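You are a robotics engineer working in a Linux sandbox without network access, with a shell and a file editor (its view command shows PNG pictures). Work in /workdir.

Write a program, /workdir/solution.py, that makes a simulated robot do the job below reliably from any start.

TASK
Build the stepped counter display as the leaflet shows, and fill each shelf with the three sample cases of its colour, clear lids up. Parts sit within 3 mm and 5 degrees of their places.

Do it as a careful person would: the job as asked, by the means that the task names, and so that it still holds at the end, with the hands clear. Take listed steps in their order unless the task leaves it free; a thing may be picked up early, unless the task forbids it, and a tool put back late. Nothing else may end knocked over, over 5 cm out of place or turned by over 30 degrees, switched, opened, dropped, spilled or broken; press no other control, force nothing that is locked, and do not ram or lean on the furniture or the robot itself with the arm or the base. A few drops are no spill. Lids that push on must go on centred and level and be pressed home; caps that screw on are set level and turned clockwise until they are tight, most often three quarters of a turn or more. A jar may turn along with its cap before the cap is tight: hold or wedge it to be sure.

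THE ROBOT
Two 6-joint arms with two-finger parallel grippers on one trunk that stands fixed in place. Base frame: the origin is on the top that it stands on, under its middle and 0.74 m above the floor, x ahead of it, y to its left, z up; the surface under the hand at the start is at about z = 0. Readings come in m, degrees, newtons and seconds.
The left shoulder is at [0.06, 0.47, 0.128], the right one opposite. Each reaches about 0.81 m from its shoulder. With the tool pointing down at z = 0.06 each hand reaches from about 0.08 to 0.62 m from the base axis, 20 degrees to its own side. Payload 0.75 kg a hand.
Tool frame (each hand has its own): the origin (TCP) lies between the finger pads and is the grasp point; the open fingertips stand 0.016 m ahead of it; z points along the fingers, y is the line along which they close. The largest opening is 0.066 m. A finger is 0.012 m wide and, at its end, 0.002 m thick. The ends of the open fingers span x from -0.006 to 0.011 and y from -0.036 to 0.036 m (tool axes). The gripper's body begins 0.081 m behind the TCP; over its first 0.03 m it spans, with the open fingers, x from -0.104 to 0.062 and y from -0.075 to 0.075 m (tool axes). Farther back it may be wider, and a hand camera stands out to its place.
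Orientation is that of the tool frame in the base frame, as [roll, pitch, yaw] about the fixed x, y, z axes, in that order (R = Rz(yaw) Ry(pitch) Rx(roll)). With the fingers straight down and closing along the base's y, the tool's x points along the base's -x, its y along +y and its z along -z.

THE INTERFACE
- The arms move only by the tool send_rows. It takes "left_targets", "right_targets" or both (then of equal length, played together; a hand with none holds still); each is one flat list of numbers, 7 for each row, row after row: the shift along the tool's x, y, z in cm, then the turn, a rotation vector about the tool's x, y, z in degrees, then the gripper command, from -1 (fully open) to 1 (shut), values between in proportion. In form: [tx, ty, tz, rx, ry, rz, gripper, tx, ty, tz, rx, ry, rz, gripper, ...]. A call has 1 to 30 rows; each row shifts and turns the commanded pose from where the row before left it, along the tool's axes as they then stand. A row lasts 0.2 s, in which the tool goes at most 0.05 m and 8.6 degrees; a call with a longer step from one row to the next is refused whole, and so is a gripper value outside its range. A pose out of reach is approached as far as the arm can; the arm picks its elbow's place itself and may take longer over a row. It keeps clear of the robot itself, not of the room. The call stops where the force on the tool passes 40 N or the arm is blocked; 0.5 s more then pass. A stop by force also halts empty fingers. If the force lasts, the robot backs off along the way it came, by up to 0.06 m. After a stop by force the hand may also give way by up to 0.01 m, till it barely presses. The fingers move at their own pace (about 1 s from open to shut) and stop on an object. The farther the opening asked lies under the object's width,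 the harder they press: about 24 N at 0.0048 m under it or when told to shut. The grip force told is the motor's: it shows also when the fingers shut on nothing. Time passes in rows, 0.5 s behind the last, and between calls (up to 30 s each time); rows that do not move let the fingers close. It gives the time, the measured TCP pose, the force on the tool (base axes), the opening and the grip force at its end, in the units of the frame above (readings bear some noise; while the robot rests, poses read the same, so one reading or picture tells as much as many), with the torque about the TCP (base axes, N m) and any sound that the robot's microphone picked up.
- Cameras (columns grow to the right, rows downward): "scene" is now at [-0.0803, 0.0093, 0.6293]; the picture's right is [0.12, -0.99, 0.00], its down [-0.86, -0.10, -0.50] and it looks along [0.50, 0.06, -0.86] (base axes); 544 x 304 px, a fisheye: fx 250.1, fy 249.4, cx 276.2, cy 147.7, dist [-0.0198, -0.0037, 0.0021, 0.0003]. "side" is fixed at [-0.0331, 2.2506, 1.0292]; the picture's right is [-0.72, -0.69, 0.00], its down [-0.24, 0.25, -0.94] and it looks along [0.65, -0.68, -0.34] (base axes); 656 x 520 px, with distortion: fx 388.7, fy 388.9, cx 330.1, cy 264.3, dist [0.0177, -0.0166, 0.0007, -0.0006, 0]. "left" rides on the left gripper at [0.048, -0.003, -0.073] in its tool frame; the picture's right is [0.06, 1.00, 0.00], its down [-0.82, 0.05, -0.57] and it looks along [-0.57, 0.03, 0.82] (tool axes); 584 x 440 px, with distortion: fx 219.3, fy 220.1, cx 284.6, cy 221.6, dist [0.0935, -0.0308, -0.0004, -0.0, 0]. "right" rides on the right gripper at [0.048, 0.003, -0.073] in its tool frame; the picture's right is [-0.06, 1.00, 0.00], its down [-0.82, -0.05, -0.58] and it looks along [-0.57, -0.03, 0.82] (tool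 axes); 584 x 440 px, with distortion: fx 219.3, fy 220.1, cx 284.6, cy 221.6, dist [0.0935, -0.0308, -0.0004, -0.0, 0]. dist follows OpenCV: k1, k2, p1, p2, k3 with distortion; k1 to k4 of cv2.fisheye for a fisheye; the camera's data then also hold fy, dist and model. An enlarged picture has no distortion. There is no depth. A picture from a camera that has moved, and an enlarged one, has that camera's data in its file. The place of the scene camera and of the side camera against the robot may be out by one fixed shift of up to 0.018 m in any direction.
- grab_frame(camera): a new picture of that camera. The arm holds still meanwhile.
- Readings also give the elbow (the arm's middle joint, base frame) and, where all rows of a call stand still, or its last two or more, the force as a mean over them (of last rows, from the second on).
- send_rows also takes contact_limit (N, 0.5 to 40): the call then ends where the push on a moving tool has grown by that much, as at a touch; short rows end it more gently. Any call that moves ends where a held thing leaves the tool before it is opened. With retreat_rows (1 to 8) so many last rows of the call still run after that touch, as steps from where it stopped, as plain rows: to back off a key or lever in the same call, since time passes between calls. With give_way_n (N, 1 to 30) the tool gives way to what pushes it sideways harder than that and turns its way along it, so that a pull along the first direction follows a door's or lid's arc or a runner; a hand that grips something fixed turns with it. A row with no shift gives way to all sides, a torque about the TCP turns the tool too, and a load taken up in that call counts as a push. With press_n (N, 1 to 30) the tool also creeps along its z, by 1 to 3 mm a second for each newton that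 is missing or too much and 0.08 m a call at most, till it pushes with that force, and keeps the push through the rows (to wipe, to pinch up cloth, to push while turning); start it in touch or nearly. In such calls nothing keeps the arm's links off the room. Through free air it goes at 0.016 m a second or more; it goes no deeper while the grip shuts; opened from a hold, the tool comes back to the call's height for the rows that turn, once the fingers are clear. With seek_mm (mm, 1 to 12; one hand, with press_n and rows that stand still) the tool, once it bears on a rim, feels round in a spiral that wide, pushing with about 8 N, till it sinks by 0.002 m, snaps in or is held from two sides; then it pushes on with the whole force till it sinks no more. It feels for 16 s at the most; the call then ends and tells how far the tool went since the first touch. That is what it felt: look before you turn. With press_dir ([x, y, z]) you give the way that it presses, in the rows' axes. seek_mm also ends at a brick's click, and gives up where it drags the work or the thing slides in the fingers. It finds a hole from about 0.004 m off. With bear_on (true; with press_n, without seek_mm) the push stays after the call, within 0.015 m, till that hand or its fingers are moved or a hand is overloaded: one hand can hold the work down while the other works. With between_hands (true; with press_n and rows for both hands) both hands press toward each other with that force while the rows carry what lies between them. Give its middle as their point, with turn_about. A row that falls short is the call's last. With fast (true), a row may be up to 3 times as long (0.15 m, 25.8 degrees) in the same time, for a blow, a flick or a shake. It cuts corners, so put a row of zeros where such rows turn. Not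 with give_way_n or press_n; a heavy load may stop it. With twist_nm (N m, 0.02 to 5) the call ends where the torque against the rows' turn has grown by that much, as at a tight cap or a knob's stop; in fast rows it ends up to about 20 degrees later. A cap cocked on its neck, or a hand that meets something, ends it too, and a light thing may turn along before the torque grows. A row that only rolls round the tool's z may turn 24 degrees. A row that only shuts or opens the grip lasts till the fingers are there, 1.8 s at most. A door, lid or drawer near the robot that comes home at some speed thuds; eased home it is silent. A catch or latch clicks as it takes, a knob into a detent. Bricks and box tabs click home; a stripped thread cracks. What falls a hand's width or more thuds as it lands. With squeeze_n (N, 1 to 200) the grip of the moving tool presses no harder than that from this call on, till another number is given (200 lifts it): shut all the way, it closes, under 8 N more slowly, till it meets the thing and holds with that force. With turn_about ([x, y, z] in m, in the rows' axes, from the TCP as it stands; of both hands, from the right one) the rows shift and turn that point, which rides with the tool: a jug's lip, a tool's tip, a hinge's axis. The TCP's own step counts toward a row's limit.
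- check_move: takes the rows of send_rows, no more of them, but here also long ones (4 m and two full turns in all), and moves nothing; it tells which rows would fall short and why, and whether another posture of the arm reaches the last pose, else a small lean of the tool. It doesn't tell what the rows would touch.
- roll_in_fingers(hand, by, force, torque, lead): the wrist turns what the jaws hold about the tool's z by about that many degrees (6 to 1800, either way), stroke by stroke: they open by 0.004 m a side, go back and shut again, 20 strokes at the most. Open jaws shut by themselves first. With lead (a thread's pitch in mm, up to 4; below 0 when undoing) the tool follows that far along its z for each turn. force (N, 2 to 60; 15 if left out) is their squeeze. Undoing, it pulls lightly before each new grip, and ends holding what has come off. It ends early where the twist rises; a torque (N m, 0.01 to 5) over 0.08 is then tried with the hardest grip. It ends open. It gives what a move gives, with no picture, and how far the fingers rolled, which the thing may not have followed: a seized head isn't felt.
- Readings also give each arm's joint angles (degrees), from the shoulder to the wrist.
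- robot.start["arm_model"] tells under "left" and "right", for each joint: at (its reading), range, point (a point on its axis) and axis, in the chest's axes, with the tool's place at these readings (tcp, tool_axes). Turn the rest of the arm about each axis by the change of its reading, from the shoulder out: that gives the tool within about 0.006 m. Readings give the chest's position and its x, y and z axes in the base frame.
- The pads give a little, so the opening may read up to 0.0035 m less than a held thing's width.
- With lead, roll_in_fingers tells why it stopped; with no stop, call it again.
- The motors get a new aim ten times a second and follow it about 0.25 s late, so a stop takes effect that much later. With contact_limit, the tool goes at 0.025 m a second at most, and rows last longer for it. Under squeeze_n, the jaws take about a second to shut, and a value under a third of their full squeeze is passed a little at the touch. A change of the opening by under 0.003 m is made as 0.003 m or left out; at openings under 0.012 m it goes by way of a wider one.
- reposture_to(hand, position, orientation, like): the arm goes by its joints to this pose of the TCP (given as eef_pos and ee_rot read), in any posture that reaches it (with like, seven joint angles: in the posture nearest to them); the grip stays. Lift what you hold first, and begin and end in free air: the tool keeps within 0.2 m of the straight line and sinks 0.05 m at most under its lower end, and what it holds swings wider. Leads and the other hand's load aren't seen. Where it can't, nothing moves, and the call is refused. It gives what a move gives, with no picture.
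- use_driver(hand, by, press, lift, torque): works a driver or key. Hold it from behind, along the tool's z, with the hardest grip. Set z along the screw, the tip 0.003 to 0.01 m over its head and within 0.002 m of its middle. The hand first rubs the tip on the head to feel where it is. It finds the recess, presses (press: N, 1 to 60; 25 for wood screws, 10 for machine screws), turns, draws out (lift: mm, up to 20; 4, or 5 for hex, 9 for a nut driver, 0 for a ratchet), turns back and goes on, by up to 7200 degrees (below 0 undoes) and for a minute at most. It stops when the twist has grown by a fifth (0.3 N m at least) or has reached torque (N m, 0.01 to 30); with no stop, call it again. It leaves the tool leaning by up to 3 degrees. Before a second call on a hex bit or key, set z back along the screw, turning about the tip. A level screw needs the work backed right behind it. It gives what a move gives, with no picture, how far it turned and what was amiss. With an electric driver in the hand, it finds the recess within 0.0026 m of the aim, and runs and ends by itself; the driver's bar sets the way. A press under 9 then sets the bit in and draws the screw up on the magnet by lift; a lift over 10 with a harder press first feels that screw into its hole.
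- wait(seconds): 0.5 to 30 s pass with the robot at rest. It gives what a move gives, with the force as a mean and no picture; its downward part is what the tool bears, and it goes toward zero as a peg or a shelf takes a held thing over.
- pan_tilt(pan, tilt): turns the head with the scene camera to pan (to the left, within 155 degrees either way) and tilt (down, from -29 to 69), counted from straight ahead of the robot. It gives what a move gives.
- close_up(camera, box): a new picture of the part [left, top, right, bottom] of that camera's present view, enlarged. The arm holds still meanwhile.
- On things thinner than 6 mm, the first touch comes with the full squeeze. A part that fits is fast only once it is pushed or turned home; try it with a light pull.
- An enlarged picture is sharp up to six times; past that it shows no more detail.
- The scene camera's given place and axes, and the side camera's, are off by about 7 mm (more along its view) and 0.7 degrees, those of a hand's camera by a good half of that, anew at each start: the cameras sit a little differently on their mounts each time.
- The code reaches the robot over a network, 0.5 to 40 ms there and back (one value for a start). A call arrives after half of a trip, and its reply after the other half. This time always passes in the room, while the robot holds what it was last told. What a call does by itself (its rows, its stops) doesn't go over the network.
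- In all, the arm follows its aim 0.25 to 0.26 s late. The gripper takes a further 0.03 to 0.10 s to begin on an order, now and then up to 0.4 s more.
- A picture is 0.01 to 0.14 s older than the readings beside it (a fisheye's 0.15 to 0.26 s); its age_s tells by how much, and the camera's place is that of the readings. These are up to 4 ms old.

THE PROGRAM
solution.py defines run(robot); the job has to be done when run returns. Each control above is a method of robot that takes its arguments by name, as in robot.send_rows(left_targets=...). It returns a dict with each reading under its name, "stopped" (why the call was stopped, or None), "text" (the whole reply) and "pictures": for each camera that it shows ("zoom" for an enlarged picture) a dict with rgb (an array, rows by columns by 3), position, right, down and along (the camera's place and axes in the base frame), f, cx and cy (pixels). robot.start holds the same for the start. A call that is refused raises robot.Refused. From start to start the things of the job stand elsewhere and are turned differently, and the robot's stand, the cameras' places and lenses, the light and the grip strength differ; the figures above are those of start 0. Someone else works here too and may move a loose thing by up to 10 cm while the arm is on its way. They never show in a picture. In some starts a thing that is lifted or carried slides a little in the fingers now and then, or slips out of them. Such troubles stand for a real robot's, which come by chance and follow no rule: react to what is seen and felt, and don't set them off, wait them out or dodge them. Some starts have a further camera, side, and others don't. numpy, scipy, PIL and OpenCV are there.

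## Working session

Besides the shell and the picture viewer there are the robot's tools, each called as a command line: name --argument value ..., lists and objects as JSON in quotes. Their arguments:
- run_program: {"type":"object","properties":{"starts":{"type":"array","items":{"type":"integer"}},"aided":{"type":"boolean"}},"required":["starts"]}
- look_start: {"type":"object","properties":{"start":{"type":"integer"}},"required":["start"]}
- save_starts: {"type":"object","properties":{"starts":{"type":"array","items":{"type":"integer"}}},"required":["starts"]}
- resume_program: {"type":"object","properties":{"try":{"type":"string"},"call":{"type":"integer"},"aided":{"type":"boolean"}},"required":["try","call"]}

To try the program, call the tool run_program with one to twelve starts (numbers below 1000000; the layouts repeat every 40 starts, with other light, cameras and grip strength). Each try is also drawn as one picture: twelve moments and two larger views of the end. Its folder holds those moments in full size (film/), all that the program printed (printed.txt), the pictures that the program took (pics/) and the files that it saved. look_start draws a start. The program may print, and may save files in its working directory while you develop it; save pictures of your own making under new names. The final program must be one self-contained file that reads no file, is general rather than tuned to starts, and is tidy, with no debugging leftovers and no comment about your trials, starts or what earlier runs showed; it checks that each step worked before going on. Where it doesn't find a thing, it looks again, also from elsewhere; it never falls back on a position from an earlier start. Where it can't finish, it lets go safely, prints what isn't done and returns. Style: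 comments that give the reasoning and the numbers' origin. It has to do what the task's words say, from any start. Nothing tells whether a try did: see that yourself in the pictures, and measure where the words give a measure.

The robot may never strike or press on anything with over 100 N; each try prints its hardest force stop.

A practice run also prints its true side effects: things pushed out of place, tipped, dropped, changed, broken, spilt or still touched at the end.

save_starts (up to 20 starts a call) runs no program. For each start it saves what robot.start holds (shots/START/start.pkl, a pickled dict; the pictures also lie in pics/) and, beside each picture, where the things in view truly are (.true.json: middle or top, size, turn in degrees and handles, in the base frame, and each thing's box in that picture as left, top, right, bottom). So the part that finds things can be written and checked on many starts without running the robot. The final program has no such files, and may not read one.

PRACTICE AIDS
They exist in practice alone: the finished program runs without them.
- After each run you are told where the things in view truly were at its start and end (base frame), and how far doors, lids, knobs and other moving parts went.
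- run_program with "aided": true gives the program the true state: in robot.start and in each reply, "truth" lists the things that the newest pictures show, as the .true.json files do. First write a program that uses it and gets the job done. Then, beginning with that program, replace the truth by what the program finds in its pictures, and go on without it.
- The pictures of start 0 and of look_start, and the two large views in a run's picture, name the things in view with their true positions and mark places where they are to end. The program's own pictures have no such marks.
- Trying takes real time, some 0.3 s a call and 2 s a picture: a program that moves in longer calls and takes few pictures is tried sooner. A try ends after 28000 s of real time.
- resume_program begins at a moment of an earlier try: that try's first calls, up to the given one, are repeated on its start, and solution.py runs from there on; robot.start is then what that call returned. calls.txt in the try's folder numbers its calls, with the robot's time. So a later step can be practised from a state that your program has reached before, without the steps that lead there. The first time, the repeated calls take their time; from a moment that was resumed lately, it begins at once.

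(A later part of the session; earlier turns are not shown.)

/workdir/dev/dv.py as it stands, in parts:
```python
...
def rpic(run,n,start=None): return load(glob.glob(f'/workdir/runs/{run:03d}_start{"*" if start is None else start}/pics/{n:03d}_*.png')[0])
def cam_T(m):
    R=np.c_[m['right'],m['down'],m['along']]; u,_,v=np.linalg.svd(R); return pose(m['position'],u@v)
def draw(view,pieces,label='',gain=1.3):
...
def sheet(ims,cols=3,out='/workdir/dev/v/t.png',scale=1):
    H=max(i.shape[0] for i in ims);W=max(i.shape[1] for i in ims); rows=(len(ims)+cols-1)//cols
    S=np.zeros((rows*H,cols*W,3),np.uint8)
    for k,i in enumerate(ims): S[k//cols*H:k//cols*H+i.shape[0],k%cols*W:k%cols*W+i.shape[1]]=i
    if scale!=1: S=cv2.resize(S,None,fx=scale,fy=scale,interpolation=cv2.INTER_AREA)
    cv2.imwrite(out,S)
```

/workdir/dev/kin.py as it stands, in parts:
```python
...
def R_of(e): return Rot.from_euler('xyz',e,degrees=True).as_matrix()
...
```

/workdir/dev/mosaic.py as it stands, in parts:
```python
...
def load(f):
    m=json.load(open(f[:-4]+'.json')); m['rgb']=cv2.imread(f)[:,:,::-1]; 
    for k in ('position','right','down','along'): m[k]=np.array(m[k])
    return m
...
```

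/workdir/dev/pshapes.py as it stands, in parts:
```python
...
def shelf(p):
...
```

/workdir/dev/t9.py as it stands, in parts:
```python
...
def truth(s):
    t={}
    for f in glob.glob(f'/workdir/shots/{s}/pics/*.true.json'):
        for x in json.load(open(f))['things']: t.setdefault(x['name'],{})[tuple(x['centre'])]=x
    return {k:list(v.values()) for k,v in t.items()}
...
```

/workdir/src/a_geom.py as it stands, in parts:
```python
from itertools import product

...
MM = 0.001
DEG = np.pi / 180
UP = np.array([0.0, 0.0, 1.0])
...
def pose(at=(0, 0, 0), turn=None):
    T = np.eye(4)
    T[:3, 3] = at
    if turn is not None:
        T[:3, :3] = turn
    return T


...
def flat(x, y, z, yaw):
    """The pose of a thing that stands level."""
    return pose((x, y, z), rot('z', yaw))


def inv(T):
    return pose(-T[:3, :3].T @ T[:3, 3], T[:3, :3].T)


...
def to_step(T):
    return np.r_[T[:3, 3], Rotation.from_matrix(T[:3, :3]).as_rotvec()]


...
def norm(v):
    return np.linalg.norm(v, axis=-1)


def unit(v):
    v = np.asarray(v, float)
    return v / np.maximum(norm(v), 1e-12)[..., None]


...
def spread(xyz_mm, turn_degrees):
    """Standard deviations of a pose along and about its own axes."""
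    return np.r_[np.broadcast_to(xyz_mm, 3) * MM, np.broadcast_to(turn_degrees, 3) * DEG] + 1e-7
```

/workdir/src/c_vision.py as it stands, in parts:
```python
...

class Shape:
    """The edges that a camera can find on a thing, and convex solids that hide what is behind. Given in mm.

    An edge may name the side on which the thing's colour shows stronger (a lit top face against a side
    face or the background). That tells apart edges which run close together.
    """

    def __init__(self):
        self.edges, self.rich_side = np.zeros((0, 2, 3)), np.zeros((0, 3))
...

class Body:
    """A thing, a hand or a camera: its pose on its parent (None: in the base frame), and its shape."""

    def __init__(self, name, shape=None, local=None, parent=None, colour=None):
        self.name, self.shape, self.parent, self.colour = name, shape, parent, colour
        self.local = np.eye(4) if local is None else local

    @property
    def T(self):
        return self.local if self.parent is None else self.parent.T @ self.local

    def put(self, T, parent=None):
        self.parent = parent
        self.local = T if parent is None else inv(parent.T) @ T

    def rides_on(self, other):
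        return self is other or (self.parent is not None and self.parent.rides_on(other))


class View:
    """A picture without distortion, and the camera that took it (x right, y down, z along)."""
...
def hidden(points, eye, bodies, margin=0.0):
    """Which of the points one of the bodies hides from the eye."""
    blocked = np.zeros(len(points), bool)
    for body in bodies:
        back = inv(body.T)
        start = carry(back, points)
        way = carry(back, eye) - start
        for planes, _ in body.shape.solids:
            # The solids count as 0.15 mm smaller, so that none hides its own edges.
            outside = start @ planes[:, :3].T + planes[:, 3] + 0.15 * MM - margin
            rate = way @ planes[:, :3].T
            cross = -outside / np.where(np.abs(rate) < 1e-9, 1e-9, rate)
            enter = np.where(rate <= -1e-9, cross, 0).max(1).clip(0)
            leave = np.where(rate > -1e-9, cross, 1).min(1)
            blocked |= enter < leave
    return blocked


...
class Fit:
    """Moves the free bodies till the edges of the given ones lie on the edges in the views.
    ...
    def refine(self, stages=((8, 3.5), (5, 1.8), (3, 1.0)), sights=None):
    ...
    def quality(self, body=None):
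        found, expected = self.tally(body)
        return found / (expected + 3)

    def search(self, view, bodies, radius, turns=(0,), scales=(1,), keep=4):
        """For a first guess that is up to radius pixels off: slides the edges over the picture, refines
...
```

```bash
cd /workdir && cat dev/t6.py dev/t9.py dev/dv.py dev/ex2.py dev/mock.py
```

```text
from dv import *
import pickle
def easel(w=213,top=262,back=151,sup=131,heel=180,plate=200):
    s=Shape()
    s.line((-back,-w,top),(-back,w,top)); s.line((0,-w,3),(0,w,3)); s.line((-plate,-w,2),(-plate,w,2))
    for k in(-1,1):
        s.line((0,k*w,3),(-back,k*w,top)); s.line((0,k*w,2),(-plate,k*w,2)); s.line((-heel,k*sup,2),(-back*0.88,k*sup,top*0.88))
    s.hull([(x-d,y,z) for x,z in((0,3),(-back,top)) for y in(-w,w) for d in(0,2)])
    return s
def undist(m,f=300,W=640,H=420):
    u,v=np.meshgrid(np.arange(W)-W/2,np.arange(H)-H/2); x,y=u/f,v/f; r=np.hypot(x,y)+1e-9; t=np.arctan(r); k=m['dist']
    s=t*(1+k[0]*t**2+k[1]*t**4+k[2]*t**6+k[3]*t**8)/r
    o=dict(m); o['rgb']=cv2.remap(np.ascontiguousarray(m['rgb']),(x*s*m['f']+m['cx']).astype(np.float32),(y*s*m['fy']+m['cy']).astype(np.float32),cv2.INTER_CUBIC); o.update(f=f,cx=W/2,cy=H/2); return o
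def sweep(v,b,poses,keep=4):
    maps=np.array(v.edge_maps()); t=np.linspace(0.05,0.95,12)[:,None]
    E=b.shape.edges; P=(E[:,None,0]*(1-t)+E[:,None,1]*t).reshape(-1,3); Dv=np.repeat(E[:,1]-E[:,0],12,0)/24
    Ts=np.array(poses); tr=lambda P:np.einsum('nij,pj->npi',Ts[:,:3,:3],P)+Ts[:,None,:3,3]
    a=v.project(tr(P)); d=v.project(tr(P+Dv))-a
    k=np.round((np.arctan2(d[...,1],d[...,0])/DEG+90)/15).astype(int)%12
    uv=np.clip(np.round(a/2).astype(int),0,np.array(maps.shape[:0:-1])-1)
    sc=(maps[k,uv[...,1],uv[...,0]]*norm(d)**0.5).sum(1); return [poses[i] for i in np.argsort(-sc)[:keep]]
if __name__=='__main__':
  ims=[]; out={}
  for s in range(20):
    m=rpic(9,9,s) if s<10 else undist(load(f'../shots/{s}/pics/000_scene.png')); v=View(m,Body('c',local=cam_T(m))); b=Body('e',easel())
    best=None
    for T in sweep(v,b,[flat(x,y,0,a) for x in np.arange(0.24,0.38,0.005) for y in np.arange(-0.25,0.2,0.006) for a in np.arange(-15,16,1.5)]):
        b.local=T; f=Fit([(v,[b])],{b:spread((10,10,4),(0.3,0.3,2))},[]).refine()
        if best is None or f.tally()[0]>best[0]: best=(f.tally()[0],b.T,f.pieces)
    b.local=best[1]; out[s]=b.T; print(s,b.T[:3,3]*1000,round(yaw_of(b.T),1),round(best[0]),'corners',carry(b.T,[[-.151,.213,0],[-.151,-.213,0]])[:,:2].ravel()*1000)
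    ims.append(cv2.resize(draw(v,best[2],str(s),1.6)[130 if s<10 else 60:430 if s<10 else 400],(400,220)))
  sheet(ims,4); pickle.dump(out,open('easel.pkl','wb'))
from dv import *
import pshapes as ps
def truth(s):
    t={}
    for f in glob.glob(f'/workdir/shots/{s}/pics/*.true.json'):
        for x in json.load(open(f))['things']: t.setdefault(x['name'],{})[tuple(x['centre'])]=x
    return {k:list(v.values()) for k,v in t.items()}
if __name__=='__main__':
  ims=[]
  for s in range(10):
    m=rpic(9,9,s); v=View(m,Body('c',local=cam_T(m)))
    g=np.array([(x,y,0) for x in np.arange(0.35,0.7,0.01) for y in np.arange(-0.5,0.5,0.01)]); c=v.sample(v.rgb,v.project(g)[None])[0]
    c=c[c.sum(1)>np.percentile(c.sum(1),60)]; w=np.median(c,0); print(s,w,end=' ')
    row=[]
    for n in (6,7,8):
        m=rpic(9,n,s); rgb=cv2.GaussianBlur((m['rgb']/w).astype(np.float32),(0,0),1.2); row.append(rgb[100:450])
    rgb=np.concatenate(row,1); hsv=cv2.cvtColor(rgb,cv2.COLOR_RGB2HSV); k=(hsv[...,1]>0.2)&(hsv[...,2]>0.15)
    H=np.histogram2d(hsv[...,1][k],(hsv[...,0][k]+60)%360,[50,360],[[0,1],[0,360]])[0]; im=cv2.resize(cv2.applyColorMap((np.log1p(H)*40).clip(0,255).astype(np.uint8),cv2.COLORMAP_JET),(720,150),interpolation=0)
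    for h in range(-60,300,20): cv2.putText(im,str(h),((h+60)*2,12),0,0.35,(255,255,255),1); cv2.line(im,((h+60)*2,0),((h+60)*2,20),(255,255,255))
    ims.append(im)
  sheet(ims,2)
import sys,glob,json; sys.path.insert(0,'/workdir/src')
from c_vision import *
from mosaic import load
np.set_printoptions(precision=2,suppress=True,linewidth=160)
def rpic(run,n,start=None): return load(glob.glob(f'/workdir/runs/{run:03d}_start{"*" if start is None else start}/pics/{n:03d}_*.png')[0])
def cam_T(m):
    R=np.c_[m['right'],m['down'],m['along']]; u,_,v=np.linalg.svd(R); return pose(m['position'],u@v)
def draw(view,pieces,label='',gain=1.3):
    im=np.ascontiguousarray(np.clip((view.rgb/255.)**(1/gain)*255,0,255).astype(np.uint8)[:,:,::-1])
    for p in pieces:
        if p.view is not view: continue
        w=p.match(1.0)[1]/np.maximum(p.length,1e-3) if hasattr(p,'offsets') else np.ones(len(p.points))
        a=view.project(carry(p.body.T,p.points-0.6*p.half));b=view.project(carry(p.body.T,p.points+0.6*p.half))
        for x,y,k in zip(a,b,w): cv2.line(im,tuple((x*16).astype(int)),tuple((y*16).astype(int)),(0,255,0) if k>0.35 else (0,0,255),1,cv2.LINE_AA,4)
    cv2.putText(im,label,(3,14),0,0.5,(0,255,255),1)
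    return im
def sheet(ims,cols=3,out='/workdir/dev/v/t.png',scale=1):
    H=max(i.shape[0] for i in ims);W=max(i.shape[1] for i in ims); rows=(len(ims)+cols-1)//cols
    S=np.zeros((rows*H,cols*W,3),np.uint8)
    for k,i in enumerate(ims): S[k//cols*H:k//cols*H+i.shape[0],k%cols*W:k%cols*W+i.shape[1]]=i
    if scale!=1: S=cv2.resize(S,None,fx=scale,fy=scale,interpolation=cv2.INTER_AREA)
    cv2.imwrite(out,S)
import sys; sys.path.insert(0,'/workdir/src')
from a_geom import *
import kin, json
class A:
    def __init__(s,robot,h): s.robot=robot; s.h=h; s.take(robot.start); s.cmd=s.T.copy(); s.g=-1; s.log=[]
    def take(s,r):
        s.r=r; s.T=pose(r[s.h+'_eef_pos'],kin.R_of(r[s.h+'_ee_rot'])); s.q=np.delete(np.array(r[s.h+'_joint angles']),2)
    def ik(s,T): return kin.ik(s.h,T[:3,3],T[:3,:3])
    def fk(s,q): p,R=kin.fk(s.h,q)[:2]; return pose(p,R)
    def note(s,tag):
        s.log.append(dict(tag=tag,cmd=s.cmd.tolist(),T=s.T.tolist(),q=s.q.tolist(),F=s.r[s.h+'_force'],M=s.r[s.h+'_ft_torque'],t=s.r['time'],stop=s.r['stopped']))
    def post(s,T,tag=''):
        s.take(s.robot.reposture_to(hand=s.h,position=[float(x) for x in T[:3,3]],orientation=[float(x) for x in Rotation.from_matrix(T[:3,:3]).as_euler('xyz',degrees=True)])); s.cmd=T.copy(); s.note(tag)
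    def path(s,Ts,tag='',**kw):
        rows=[]
        for T in Ts:
            d=to_step(inv(s.cmd)@T); rows.append(np.r_[d[:3]*100,d[3:]/DEG,s.g]); s.cmd=T
        for i in range(0,len(rows),30):
            s.take(s.robot.send_rows(**{s.h+'_targets':[float(x) for x in np.ravel(rows[i:i+30])]},**kw))
        s.note(tag); return s.r
    def line(s,T,tag='',step=0.035,**kw):
        d=to_step(inv(s.cmd)@T); n=int(max(norm(d[:3])/step,norm(d[3:])/DEG/8))+1
        return s.path([s.cmd@from_step(d*(i+1)/n) for i in range(n)],tag,**kw)
    def joint(s,T,tag='',**kw):
        a,b=s.ik(s.cmd),s.ik(T); n=1
        while True:
            Ts=[s.fk(a+(b-a)*i/n) for i in range(n+1)]; g=np.array([gap(x,y) for x,y in zip(Ts,Ts[1:])]).max(0)
            if g[0]<35 and g[1]<8: return s.path(Ts[1:],tag,**kw)
            n+=1
    def save(s): json.dump(s.log,open(f'log_{s.h}.json','w'))
def tool(azim,tilt,flip=False):
    R=rot('z',azim)@rot('y',-tilt)@kin.D
    return R@rot('z',180) if flip else R
def jpath(s,qs,tag=''):
    Ts=[]; q0=s.ik(s.cmd)
    for q in qs:
        g=gap(s.fk(q0),s.fk(q)); n=int(max(g[0]/35,g[1]/7))+1
        Ts+=[s.fk(q0+(q-q0)*(i+1)/n) for i in range(n)]; q0=q
    s.path(Ts,tag); s.log[-1]['M']=s.r[s.h+'_ft_torque']
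def servo(s,T,relax,hold):
    q=s.ik(s.T); want=s.ik(T); d=want-q; up=d>0; go=np.abs(d)>0.03
    lag=np.where(go,np.where(up,s.lag[0],s.lag[1]),s.lag.mean(0))
    jpath(s,[want-lag]*hold+([want-s.lag.mean(0)] if relax else []),'servo')
    miss=s.ik(s.T)-want
    s.lag[0]+=0.7*miss*(go&up); s.lag[1]+=0.7*miss*(go&~up)
    s.log[-1].update(want=T.tolist(),lag=s.lag.tolist(),d=d.tolist(),miss=miss.tolist())
def jac(s,q):
    T=s.fk(q); J=[]
    for j in range(6):
        U=s.fk(q+np.eye(6)[j]*1e-3); J.append(np.r_[(U[:3,3]-T[:3,3])/MM,Rotation.from_matrix(U[:3,:3]@T[:3,:3].T).as_rotvec()/DEG]/1e-3)
    return np.array(J).T
def bands(s,q):
    el=kin.fk(s.h,q)[2]; r=norm((el-kin.SH[s.h])[:2])
    return np.array([0,0.62+3.1*r,0.35,0,0.25,0]),np.array([0.2,0.52+1.8*r,0.5,0.25,0.25,0.2])
def servo2(s,T,share=0.6,rate=0.3,gain=0.7,sh=3):
    q=s.ik(s.T); c=s.ik(s.cmd); J=jac(s,q); mid,half=bands(s,q)
    err=np.r_[(T[:3,3]-s.T[:3,3])/MM,Rotation.from_matrix(T[:3,:3]@s.T[:3,:3].T).as_rotvec()/DEG]
    W=np.array([1,1,0.6,0.8,0.8,1.5]); A_=J*W[:,None]
    d=np.linalg.solve(A_.T@A_+np.diag(np.array([0.3,sh,0.2,0.3,0.2,0.1])**2),A_.T@(W*err))
    size=np.abs(d)*norm(A_.T); go=size>0.2; sg=np.sign(d)
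    stuck=go&(getattr(s,'sg',0)==sg)&(np.abs(q-getattr(s,'q0',q))<0.3*np.abs(getattr(s,'d0',d)))
    a=c+gain*d+stuck*sg*0.2*half; b=q+gain*d-mid+sg*share*half
    new=np.where(go,np.where(sg*a>sg*b,a,b),c)
    s.sg,s.q0,s.d0=sg*go,q,d
    n=int(np.abs(new-c).max()/rate)+1
    s.path([s.fk(c+(new-c)*(i+1)/n) for i in range(n)],'servo'); s.log[-1].update(want=T.tolist())
import sys,os; sys.path.insert(0,'/workdir/dev'); sys.path.insert(0,'/workdir')
from ex2 import *
class Mock:
    def __init__(s): s.T={'left':pose((0.3,0.19,0.28),kin.D),'right':pose((0.35,-0.1,0.23),kin.D)}; s.n=0; s.start=s.rep()
    def rep(s):
        s.n+=1; r=dict(time=s.n,stopped=None,text='')
        for h,T in s.T.items():
            q=kin.ik(h,T[:3,3],T[:3,:3]); assert q is not None,(h,T)
            r.update({h+'_eef_pos':list(T[:3,3]),h+'_ee_rot':list(Rotation.from_matrix(T[:3,:3]).as_euler('xyz',degrees=True)),h+'_joint angles':list(np.insert(q,2,0)),h+'_force':[0,0,0],h+'_ft_torque':[0,0,0],h+'_gripper_width':0.066})
        return r
    def reposture_to(s,hand,position,orientation): s.T[hand]=pose(position,kin.R_of(orientation)); return s.rep()
    def send_rows(s,**k):
        for h in s.T:
            for r in np.reshape(k.get(h+'_targets',[]),(-1,7)):
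                assert norm(r[:3])<5 and norm(r[3:6])<8.6,r
                s.T[h]=s.T[h]@from_step(np.r_[r[:3]/100,r[3:6]*DEG])
        return s.rep()
    def __getattr__(s,n): return lambda **k:s.rep()
os.chdir('/tmp'); import solution; m=Mock(); solution.run(m); print('ok',m.n)
```

```bash
cd /workdir && cat dev/mosaic.py && ls runs/009_start0/pics && cat shots/0/pics/000_scene.true.json | head -c 2500; cat solution.py | head -50; python3 -c "
import pickle;s=pickle.load(open('shots/0/start.pkl','rb'));print(s.keys());print({k:(list(v.keys())) for k,v in s['pictures'].items()})"
```

```text
import sys,json,glob,cv2,numpy as np
def load(f):
    m=json.load(open(f[:-4]+'.json')); m['rgb']=cv2.imread(f)[:,:,::-1]; 
    for k in ('position','right','down','along'): m[k]=np.array(m[k])
    return m
def mosaic(files,a,up,f,W,H):
    a=np.array(a,float);a/=np.linalg.norm(a); r=np.cross(a,up);r/=np.linalg.norm(r);d=np.cross(a,r)
    u,v=np.meshgrid(np.arange(W)-W/2,np.arange(H)-H/2)
    rays=a+u[...,None]/f*r+v[...,None]/f*d
    out=np.zeros((H,W,3),np.uint8)
    for fn in files:
        m=load(fn); z=rays@m['along']
        x=(rays@m['right']/z*m['f']+m['cx']).astype(np.float32); y=(rays@m['down']/z*m['f']+m['cy']).astype(np.float32)
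        im=cv2.remap(m['rgb'],x,y,cv2.INTER_LINEAR)
        ok=(z>0)&(x>=0)&(y>=0)&(x<m['rgb'].shape[1]-1)&(y<m['rgb'].shape[0]-1)
        out[ok]=im[ok]
    return out
if __name__=='__main__':
    fs=sorted(glob.glob('/workdir/runs/006_start0/pics/*zoom.png'))
    for i in (0,1):
        o=mosaic(fs[8*i:8*i+8],[-0.85,-0.2,-0.52],[0,0,1],650,1700,1000)
        cv2.imwrite(f'/workdir/dev/v/leaf{i}.png',o[:,:,::-1])
000_left.json
000_left.png
000_right.json
000_right.png
000_scene.json
000_scene.png
000_side.json
000_side.png
005_scene.json
005_scene.png
006_zoom.json
006_zoom.png
007_zoom.json
007_zoom.png
008_zoom.json
008_zoom.png
009_zoom.json
009_zoom.png
{"time_s": 0.0, "things": [{"name": "display plinth", "centre": [0.52, 0.017, 0.011], "size": [0.206, 0.192, 0.021], "yaw": 100.0, "tilt": 0, "foot_top_z": [0.0, 0.021], "box": [260, 66, 327, 113]}, {"name": "stepped cheek", "centre": [0.53, 0.187, 0.055], "size": [0.006, 0.172, 0.102], "yaw": 90.0, "tilt": 0, "foot_top_z": [0.004, 0.106], "box": [233, 62, 248, 100]}, {"name": "stepped cheek", "centre": [0.53, 0.235, 0.055], "size": [0.006, 0.172, 0.102], "yaw": 90.0, "tilt": 0, "foot_top_z": [0.004, 0.106], "box": [217, 61, 236, 99]}, {"name": "display shelf", "centre": [0.562, -0.266, 0.009], "size": [0.2, 0.048, 0.01], "yaw": 102.0, "tilt": 0, "foot_top_z": [0.004, 0.014], "box": [344, 80, 398, 98]}, {"name": "sample case", "centre": [0.53, 0.345, 0.013], "size": [0.035, 0.035, 0.018], "yaw": 83.0, "tilt": 0, "foot_top_z": [0.004, 0.022], "box": [194, 74, 206, 84]}, {"name": "sample case", "centre": [0.605, 0.285, 0.013], "size": [0.035, 0.035, 0.018], "yaw": 83.0, "tilt": 0, "foot_top_z": [0.004, 0.022]}, {"name": "sample case", "centre": [0.364, 0.391, 0.009], "size": [0.035, 0.035, 0.018], "yaw": 147.0, "tilt":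 0, "foot_top_z": [0.0, 0.018], "box": [168, 109, 180, 122]}, {"name": "display shelf", "centre": [0.49, -0.282, 0.009], "size": [0.2, 0.048, 0.01], "yaw": 102.0, "tilt": 0, "foot_top_z": [0.004, 0.014], "box": [350, 95, 404, 114]}, {"name": "sample case", "centre": [0.605, 0.405, 0.013], "size": [0.035, 0.035, 0.018], "yaw": 93.0, "tilt": 0, "foot_top_z": [0.004, 0.022]}, {"name": "sample case", "centre": [0.427, 0.28, 0.013], "size": [0.035, 0.035, 0.018], "yaw": -6.0, "tilt": 0, "foot_top_z": [0.004, 0.022], "box": [202, 95, 216, 107]}, {"name": "sample case", "centre": [0.53, 0.285, 0.013], "size": [0.035, 0.035, 0.018], "yaw": 98.0, "tilt": 0, "foot_top_z": [0.004, 0.022], "box": [210, 75, 219, 85]}, {"name": "display shelf", "centre": [0.635, -0.251, 0.009], "size": [0.2, 0.048, 0.01], "yaw": 102.0, "tilt": 0, "foot_top_z": [0.004, 0.014], "box": [339, 67, 391, 83]}, {"name": "sample case", "centre": [0.469, 0.39, 0.013], "size": [0.035, 0.035, 0.018], "yaw": 44.0, "tilt": 0, "foot_top_z": [0.004, 0.022], "box": [178, 86, 190, 97]}, {"name": "sample case", "centre": [0.552, 0.422, 0.013], "size": [0.035, 0.035, 0.018], "yaw": 163.0, "tilt": 0, "foot_top_z": [0.004, 0.022], "box": [178, 70, 189, 81]}, {"name": "sample case", "centre": [0.605, 0.345, 0.013], "size": [0.035, 0.035, 0.018], "yaw": 88.0, "tilt": 0, "foot_top_z": [0.004, 0.022]import sys; sys.path.insert(0,'/workdir/dev')
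from ex2 import *
def servo3(s,T,gain,rows):
    e=(T[:3,3]-s.T[:3,3])*gain; c=s.cmd
    s.path([shifted(c,e*(i+1)/rows) for i in range(rows)],'servo'); s.log[-1].update(want=T.tolist())
def run(robot):
    L=A(robot,'left')
    L.post(pose((0.36,0.4,0.27),tool(0,0)),'post')
    for p,t,gain,rows in (((0.49,0.03,0.10),25,0.7,1),((0.49,0.03,0.10),25,0.7,3),((0.49,0.03,0.10),25,1.0,1),((0.49,0.03,0.10),40,0.7,1)):
        rng=np.random.default_rng(1)
        for i in range(4):
            L.joint(pose(np.add(p,[0,0,0.05]),tool(-42,t)),'j'); L.line(shifted(L.cmd,[0,0,-0.04]))
            T=shifted(L.T,rng.uniform(-3,3,3)*MM-[0,0,0.003])
            for it in range(7): servo3(L,T,gain,rows)
            for it in range(7): servo3(L,shifted(T,[0,0,-0.001*(it+1)]),gain,rows)
    L.save()
dict_keys(['stopped', 'text', 'time', 'left_eef_pos', 'left_ee_rot', 'left_force', 'left_ft_torque', 'left_gripper_width', 'left_finger_force', 'left_joint angles', 'left_elbow', 'right_eef_pos', 'right_ee_rot', 'right_force', 'right_ft_torque', 'right_gripper_width', 'right_finger_force', 'right_joint angles', 'right_elbow', 'chest position', 'chest axes', 'head pan, tilt', 'pictures', 'arm_model'])
{'scene': ['position', 'right', 'down', 'along', 'f', 'cx', 'cy', 'fy', 'dist', 'model', 'age_s', 'rgb'], 'right': ['position', 'right', 'down', 'along', 'f', 'cx', 'cy', 'fy', 'dist', 'model', 'age_s', 'rgb'], 'left': ['position', 'right', 'down', 'along', 'f', 'cx', 'cy', 'fy', 'dist', 'model', 'age_s', 'rgb'], 'side': ['position', 'right', 'down', 'along', 'f', 'cx', 'cy', 'fy', 'dist', 'model', 'age_s', 'rgb']}
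```

```bash
cd /workdir/dev && python3 -c "
from dv import *
ims=[cv2.resize(rpic(9,n,0)['rgb'][:,:,::-1],(544,544)) for n in (9,6,7,8)]
sheet(ims,2)"
```

```text
(no output)
```

View /workdir/dev/v/t.png

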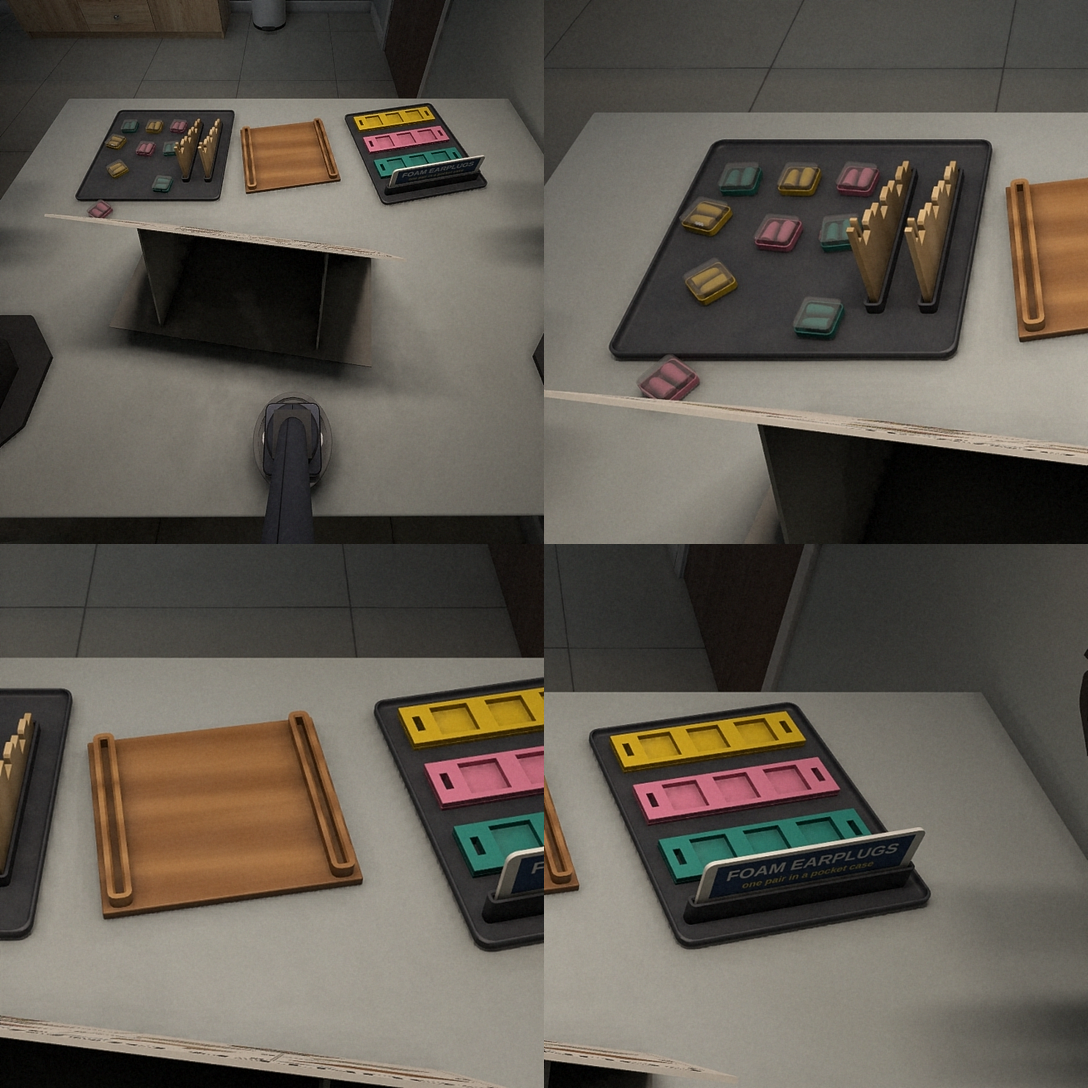

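```bash
cd /workdir/dev && python3 -c "
from dv import *
ims=[(255*(rpic(15,n,5)['rgb'][:,:,::-1]/255.)**0.55).astype(np.uint8) for n in (26,33)]
sheet(ims,2)
m=rpic(15,26,5);print({k:v for k,v in m.items() if k!='rgb'})"; cat t8.py | head -40; cat calib.py | head -30
```

```text
{'position': array([ 0.3 , -0.1 ,  0.18]), 'right': array([ 0.06,  1.  , -0.03]), 'down': array([ 0.83, -0.04,  0.56]), 'along': array([ 0.56, -0.06, -0.83]), 'f': 438.9, 'cx': 278.3, 'cy': 217.6, 'age_s': 0.034}
from ex2 import *
np.set_printoptions(precision=2,suppress=True,linewidth=190)
s=[l for l in json.load(open(f'../runs/{sys.argv[1]}_start9/log_left.json')) if l['tag']=='servo']; Rz=rot('z',-45)
e=np.array([(np.array(l['T'])-l['want'])[:3,3] for l in s])@Rz*1000; a=np.array([gap(np.array(l['T']),np.array(l['want']))[1] for l in s])
e=e.reshape(4,4,14,3); a=a.reshape(4,4,14)
for m in range(4):
    for j in range(3): print(m,['rad','tan','z  '][j],np.sqrt((e[m,:,:,j]**2).mean(0)))
    print(m,'ang',a[m].mean(0))
print(e[0,0].T); print(e[0,1].T)
from t3 import *
import pshapes
cams=pickle.load(open('cams.pkl','rb'))
def calib(kind,names,pics,P,freeb=(),fscale=False,rounds=((14,6),(10,4),(8,3),(6,2),(4,1.3),(3,1),(3,1),(3,1))):
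    views=[];free={}
    for run,n,bn,*r in pics:
        m=rpic(run,n)
        cam=views[-1][0].camera if r else Body('cam',None,cams.get((run,n),cam_T(m)))
        v=View(m,cam,(1.06,1,0.94)); v.f0=v.f; views.append((v,[B[k] for k in bn])); free[cam]=spread(30,10)
    for k in freeb: free[B[k]]=spread((2,2,0),(0,0,1))
    F=Fit(views,free,blk); mk=getattr(pshapes,kind); p0=np.array([P[k] for k in names],float)
    for width,tol in rounds:
      for rep in range(2):
        for b in B.values():
            if b.name==kind: b.shape=mk(P)
        F.pieces=F.cut(views)
        for p in F.pieces: p.scan(width)
        dE=[(mk({**P,k:P[k]+0.01}).edges) for k in names]
        n=6*len(F.free); N=np.zeros((n+len(names)+1,)*2); g=np.zeros(len(N))
        N[:n,:n]=np.diag(F.weight); g[:n]=-F.weight*F.drift()
        cur=np.array([P[k] for k in names]); N[n:-1,n:-1]=np.eye(len(names))/9; g[n:-1]=-(cur-p0)/9; N[-1,-1]=1e2 if fscale else 1e14
        for p in F.pieces:
            J=np.einsum('ni,nij->nj',p.normal,p.slopes(F.free)); px=p.pixels(); cols=[]
            for E in dE:
                if p.body.name==kind:
                    p.place(E); cols.append(((p.pixels()-px)*p.normal).sum(1)/0.01); p.place(p.body.shape.edges)
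                else: cols.append(0*px[:,0])
            J=np.c_[J,np.array(cols).T,((px-p.view.centre)*p.normal).sum(1)]
            m,w=p.match(tol); N+=(J.T*w)@J; g+=(J.T*w)@m
        C=np.linalg.inv(N); d=C@g
```

View /workdir/dev/v/t.png

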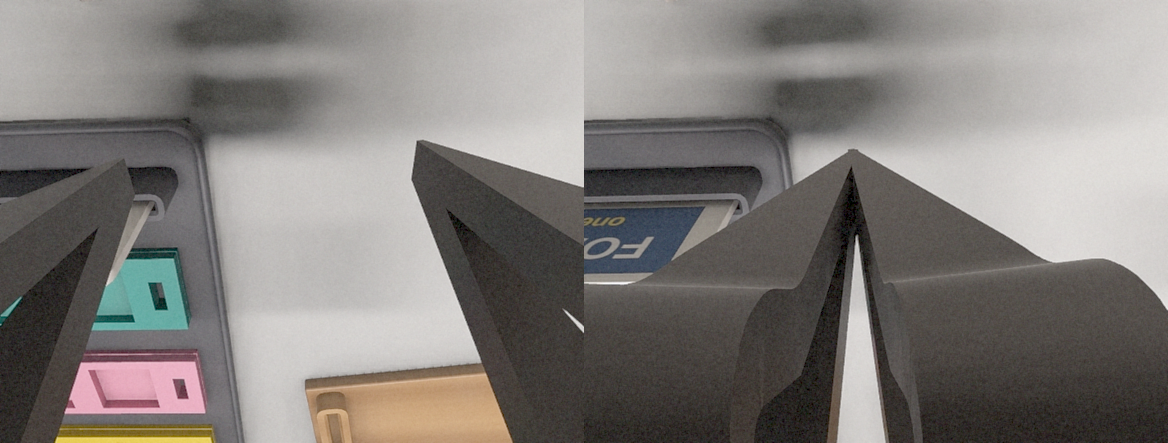

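```bash
cd /workdir && cat > src/d_shapes.py <<'EOF'
from c_vision import *


# ------------------------------------------------------------------ the things (mm, measured in enlarged pictures)

CHEEK_Y = 88  # grooves and slots lie this far from the middle
BOARD, RIDGE = 8, 20.8  # heights of the plinth's board and of the ridges that hold the grooves
STEPS = {'pink': (60, 24), 'teal': (8, 46), 'yellow': (-44, 68)}  # the leaflet's order; tab's x and tread's height
POCKETS, POCKET_FLOOR, SHELF_TOP = (-54, 0, 54), 3.9, 9.4
FORK_X, FORK_FLOOR = -77.2, 82
TRAY_FLOOR = 4


def plinth_shape():
    """x runs along the grooves."""
    s = Shape(turns=2)
    s.ring(96, 103, 0)
    s.ring(96, 103, BOARD, 'in')
    s.posts(96, 103, 0, BOARD)
    s.box((-96, 96), (-103, 103), (0, BOARD))
    for y in (-CHEEK_Y, CHEEK_Y):
        s.ring(92.3, 9.4, BOARD, 'out', 6.5, (0, y))
        s.ring(92.3, 9.4, RIDGE, 'in', 6.5, (0, y))
        s.ring(88.2, 5.15, RIDGE, None, 0, (0, y))
        s.ring(86.3, 3.25, 18.4, 'out', 0, (0, y))
        for k in (-1, 1):
            wall = [(3.25, BOARD), (3.25, 18.4), (5.15, RIDGE), (9.4, RIDGE), (9.4, BOARD)]
            s.hull([(x, y + k * w, z) for x in (-88, 88) for w, z in wall])
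            s.hull([(k * x, y + m * w, z) for m in (-1, 1) for x, w in ((88.2, 8.8), (92.3, 3.9)) for z in (BOARD, RIDGE)])
    return s


def cheek_shape():
    """x points to the low end."""
    s = Shape()
    outline = [(-86, 0), (86, 0)]
    for x, tread in STEPS.values():
        tab = [(x + 9, tread), (x + 9, tread + 6.7), (x + 7.3, tread + 10),
               (x - 7.3, tread + 10), (x - 9, tread + 6.7), (x - 9, tread)]
        outline += [(x + 26, tread), *tab, (x - 26, tread)]
        s.box((-86, x + 26), (-3, 3), (0, tread))
        s.hull([(a, y, z) for a, z in tab for y in (-3, 3)])
    s.box((-86, -70), (-3, 3), (0, FORK_FLOOR))
    for k, end in ((1, -70), (-1, -86)):
        prong = [(end, 102), (FORK_X + k * 3.65, 102), (FORK_X + k * 2.55, 99), (FORK_X + k * 2.55, FORK_FLOOR)]
        outline += prong[::k]
        s.hull([(x, y, z) for x, z in prong + [(end, FORK_FLOOR)] for y in (-3, 3)])
    for (x, z), (x2, z2) in zip(outline, outline[1:] + outline[:1]):
        s.line((x, -3, z), (x, 3, z))
        for y in (-3, 3):
            s.line((x, y, z), (x2, y, z2), (0, -y * (z == z2 > 0), 0))
    return s


def shelf_shape():
    """y runs along the shelf."""
    s = Shape(turns=2)
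    s.ring(24, 100, 0, 'up')
    s.ring(24, 100, SHELF_TOP, 'in')
    s.posts(24, 100, 0, SHELF_TOP)
    s.box((-24, 24), (-100, 100), (0, POCKET_FLOOR))
    for y in POCKETS:
        s.ring(18.1, 18.1, SHELF_TOP, 'out', 0, (0, y))
        s.ring(18.1, 18.1, POCKET_FLOOR, 'in', 0, (0, y))
    for k in (-1, 1):
        s.ring(9.5, 3.5, SHELF_TOP, 'out', 0, (0, k * CHEEK_Y))
        s.box((k * 18.1, k * 24), (-100, 100), (0, SHELF_TOP))
        s.box((-24, 24), (k * 18.1, k * 35.9), (0, SHELF_TOP))
        s.box((-24, 24), (k * 72.1, k * 100), (0, SHELF_TOP))
    return s


def case_shape():
    """A coloured base 7.5 high under a clear lid."""
    s = Shape(turns=4)
    s.ring(17.5, 17.5, 0, 'up', 4.8)
    s.ring(17.5, 17.5, 7.5, 'in', 4.8)
    s.ring(16.4, 16.4, 7.5, 'out', 3.7)
    s.ring(17.2, 17.2, 16, None, 4.8)
    corners = [(a * x, b * y) for a in (-1, 1) for b in (-1, 1) for x, y in ((17.5, 14.5), (14.5, 17.5))]
    s.hull([(x, y, z) for x, y in corners for z in (0, 7.5)])
    s.hull([(x, y, z) for x, y in corners for z in (7.5, 18)], clear=True)
    return s


def header_shape():
    """y runs along the sign, which is printed on both faces."""
    s = Shape(turns=2)
    rim, panel = rounded(100, 37.5, 7.4) + (0, 37.5), rounded(90, 24.3) + (0, 46.3)
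    for x, outline in product((-2, 2), (rim, panel)):
        for a, b in zip(outline, np.roll(outline, -1, 0)):
            s.line((x, *a), (x, *b))
    s.hull([(x, y, z) for y, z in rim[[0, 3, 4, 7, 8, 11, 12, 15]] for x in (-2, 2)])
    return s


def tray_shape(half_y):
    s = Shape(turns=2)
    s.ring(140, half_y, 0, None, 12)
    s.ring(138.5, half_y - 1.5, 10, None, 10.5)
    s.box((-140, 140), (-half_y, half_y), (0, TRAY_FLOOR))
    for k in (-1, 1):
        s.box((k * 136, k * 140), (-half_y, half_y), (0, 10))
        s.box((-140, 140), (k * (half_y - 4), k * half_y), (0, 10))
    return s


def easel_shape():
    """The leaflet's stand: a board that leans back from its foot line, on a plate, with two props."""
    s = Shape()
    s.line((-151, -213, 262), (-151, 213, 262))
    s.line((0, -213, 3), (0, 213, 3))
    s.line((-200, -213, 2), (-200, 213, 2))
    for k in (-1, 1):
        s.line((0, k * 213, 3), (-151, k * 213, 262))
        s.line((0, k * 213, 2), (-200, k * 213, 2))
        s.line((-180, k * 131, 2), (-133, k * 131, 230))
    s.hull([(x - d, y, z) for x, z in ((0, 3), (-151, 262)) for y in (-213, 213) for d in (0, 2)])
    return s


def block_shape(xs, ys, zs):
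    s = Shape()
    s.box(xs, ys, zs)
    return s


def finger_shape(side):
    """One finger in the tool frame with the grip shut: a wedge that widens from its tip to its carriage."""
    s = Shape()

    def corner(back, x, face):
        y = min(0.47 * back - 0.4, 27.5) if face == 'outer' else 0.09 * back - 1.4
        return 2.5 + x * (3.6 + 0.32 * back), side * y, 16 - back

    s.line(corner(0, 1, 'outer'), corner(40, 1, 'outer'))
    s.line(corner(0, -1, 'inner'), corner(40, -1, 'inner'))
    s.line(corner(0, 1, 'inner'), corner(0, -1, 'inner'))
    s.hull([corner(back, x, face) for back in (0, 59, 73) for x in (-1, 1) for face in ('outer', 'inner')])
    s.box((-19, 24), (side * 2, side * 27.5), (-78, -57))
    return s


def hand_shape():
    """Slide rail, camera, camera bracket and motor housing in the tool frame."""
    s = Shape()
    s.box((-20, 25), (-75, 75), (-103, -78))
    s.box((36, 62), (-24, 24), (-92, -74))
    s.box((-104, 60), (-25, 25), (-140, -98))
    s.box((-30, 30), (-30, 30), (-215, -98))
    return s
EOF
python3 - <<'EOF'
import re
p='/workdir/src/c_vision.py'; s=open(p).read()
old=s[s.index("class Shape:"):s.index("class Body:")]
new='''def rounded(half_x, half_y, radius=0.0):
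    """The corners of a rectangle, counter-clockwise; a rounded corner is drawn as three chords."""
    return np.array([[sx * (half_x - radius) + radius * np.cos(a), sy * (half_y - radius) + radius * np.sin(a)]
                     for k, (sx, sy) in enumerate([(1, 1), (-1, 1), (-1, -1), (1, -1)])
                     for a in ((np.array([0, 30, 60, 90]) + 90 * k) * DEG if radius else [0])])


class Solid:
    """A convex piece: its planes, its corners, and dots along its edges for testing clearance."""

    def __init__(self, corners, clear):
        hull = ConvexHull(corners)
        self.corners, self.clear = corners, clear
        self.planes = np.unique(hull.equations.round(7), axis=0)
        self.middle = corners.mean(0)
        self.radius = norm(corners - self.middle).max()
        on = np.abs(corners @ self.planes[:, :3].T + self.planes[:, 3]) < 1e-6
        self.dots = np.concatenate([np.linspace(corners[i], corners[j], int(norm(corners[i] - corners[j]) / (6 * MM)) + 2)
                                    for i, j in combinations(range(len(corners)), 2) if (on[i] & on[j]).sum() > 1])

    def distance(self, points):
        """From each point to the surface, below 0 inside; near corners it errs on the short side."""
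        return (points @ self.planes[:, :3].T + self.planes[:, 3]).max(1)


class Shape:
    """The edges that a camera can find on a thing, and the convex solids that it is made of. Given in mm.

    An edge may name the side on which the thing's colour shows stronger (a lit top face against a side
    face or the background). That tells apart edges which run close together.
    """

    def __init__(self, turns=1):
        self.edges, self.rich_side = np.zeros((0, 2, 3)), np.zeros((0, 3))
        self.solids = []
        self.alike = [flat(0, 0, 0, 360 * k / turns) for k in range(turns)]  # the turns that change nothing

    def line(self, a, b, rich=(0, 0, 0)):
        self.edges = np.r_[self.edges, np.array([[a, b]], float) * MM]
        self.rich_side = np.r_[self.rich_side, [unit(rich)]]

    def ring(self, half_x, half_y, z, rich=None, radius=0.0, at=(0, 0)):
        """A level rectangle. rich: 'in', 'out' or 'up'."""
        points = np.insert(rounded(half_x, half_y, radius) + at, 2, z, axis=1)
        for a, b in zip(points, np.roll(points, -1, 0)):
            inward = np.cross(UP, b - a)
            self.line(a, b, {'in': inward, 'out': -inward, 'up': UP, None: 0 * UP}[rich])

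    def posts(self, half_x, half_y, low, high):
        for x, y in rounded(half_x, half_y):
            self.line((x, y, low), (x, y, high))

    def box(self, xs, ys, zs):
        self.hull(list(product(xs, ys, zs)))

    def hull(self, corners, clear=False):
        self.solids.append(Solid(np.array(corners, float) * MM, clear))

    @property
    def corners(self):
        return np.concatenate([solid.corners for solid in self.solids])


'''
s=s.replace(old,new)
s=s.replace("""        for planes, _ in body.shape.solids:
""","""        for planes in (solid.planes for solid in body.shape.solids if not solid.clear):
""")
open(p,'w').write(s)
p='/workdir/src/a_geom.py'; s=open(p).read()
s=s.replace("from itertools import product","from itertools import combinations, product")
open(p,'w').write(s)
EOF
cd dev && cat > t10.py <<'EOF'
from dv import *
from d_shapes import *
import pickle, kin
def flatten(m):
    K=np.array([[m['f'],0,m['cx']],[0,m['fy'],m['cy']],[0,0,1]]); N=np.array([[440,0,292],[0,440,220],[0,0,1.]])
    o=dict(m); o['rgb']=cv2.undistort(np.ascontiguousarray(m['rgb']),K,np.array(m['dist']),None,N); o.update(f=440,cx=292,cy=220); return o
ims=[];out=[]
for s in list(range(20))+[40,41]:
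    st=pickle.load(open(f'../shots/{s}/start.pkl','rb'))
    for h in ('left','right'):
        m=flatten(st['pictures'][h]); T=pose(st[h+'_eef_pos'],kin.R_of(st[h+'_ee_rot'])); w=st[h+'_gripper_width']
        cam=Body('c',local=inv(T)@cam_T(m)); c0=cam.local; v=View(m,cam)
        fs=[Body('f',finger_shape(k),pose((0,k*w/2,0))) for k in (-1,1)]
        F=Fit([(v,fs)],{cam:spread(4,0.4)},[]).search(v,fs,60,scales=(0.9,0.95,1,1.05,1.1)).refine()
        out.append(np.r_[(cam.local[:3,3]-c0[:3,3])/MM,to_step(inv(c0)@cam.local)[3:]/DEG,F.quality(),w/MM])
        if s<3: ims.append(draw(v,F.pieces,f'{s}{h}',1.8)[80:380])
out=np.array(out); print(out[:14]); print(np.sort(out[:,6])); g=out[:,6]>0.4; print(out[g].mean(0),out[g].std(0),g.sum()); sheet(ims,2)
EOF
python3 t10.py; python3 -c "
from t9 import *
t=truth(0)
for k,v in t.items(): print(k,v[0]['size'])"
```

```text
[[-5.98  2.92  9.63 -0.87  0.25 -0.02  0.63 66.  ]
 [-0.35  3.08  3.49 -0.54  0.33  0.07  0.56 66.  ]
 [-1.46  7.12  3.34 -0.72  0.12  0.08  0.55 66.  ]
 [-6.29 -0.48  1.55 -0.82  0.02 -0.28  0.61 66.  ]
 [ 8.24 -0.12  5.1  -0.4   0.22  0.31  0.59 66.  ]
 [-2.32 -0.78  7.37 -0.66  0.15 -0.39  0.64 66.  ]
 [ 2.77 -0.71 -3.16 -0.36 -0.03 -0.26  0.61 65.9 ]
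 [-3.49  0.9   9.44 -0.5  -0.22  0.17  0.55 65.9 ]
 [ 0.08  0.15 -0.45 -0.54  0.45  0.3   0.64 66.1 ]
 [-3.6  -2.13  5.54 -0.45  0.27 -0.22  0.6  66.1 ]
 [-2.92  0.95  6.68 -0.87  0.13 -0.13  0.64 66.  ]
 [ 3.32  1.68  4.37 -0.55  0.15  0.14  0.65 66.  ]
 [ 4.64 -4.12 -0.34 -0.32 -0.21  0.06  0.64 66.1 ]
 [-1.1   1.92  4.76 -0.5   0.59 -0.07  0.68 66.1 ]]
[0.39 0.4  0.42 0.55 0.55 0.55 0.56 0.57 0.57 0.57 0.57 0.59 0.59 0.6  0.61 0.61 0.61 0.62 0.62 0.62 0.63 0.63 0.63 0.63 0.63 0.63 0.64 0.64 0.64 0.64 0.64
 0.64 0.64 0.64 0.64 0.65 0.65 0.65 0.65 0.65 0.66 0.66 0.67 0.68]
[-1.3   0.82  3.39 -0.57  0.06  0.01  0.62 65.99] [3.49 2.24 3.72 0.16 0.21 0.21 0.05 0.07] 42
display plinth [0.206, 0.192, 0.021]
stepped cheek [0.006, 0.172, 0.102]
display shelf [0.2, 0.048, 0.01]
sample case [0.035, 0.035, 0.018]
header sign [0.2, 0.004, 0.075]
```

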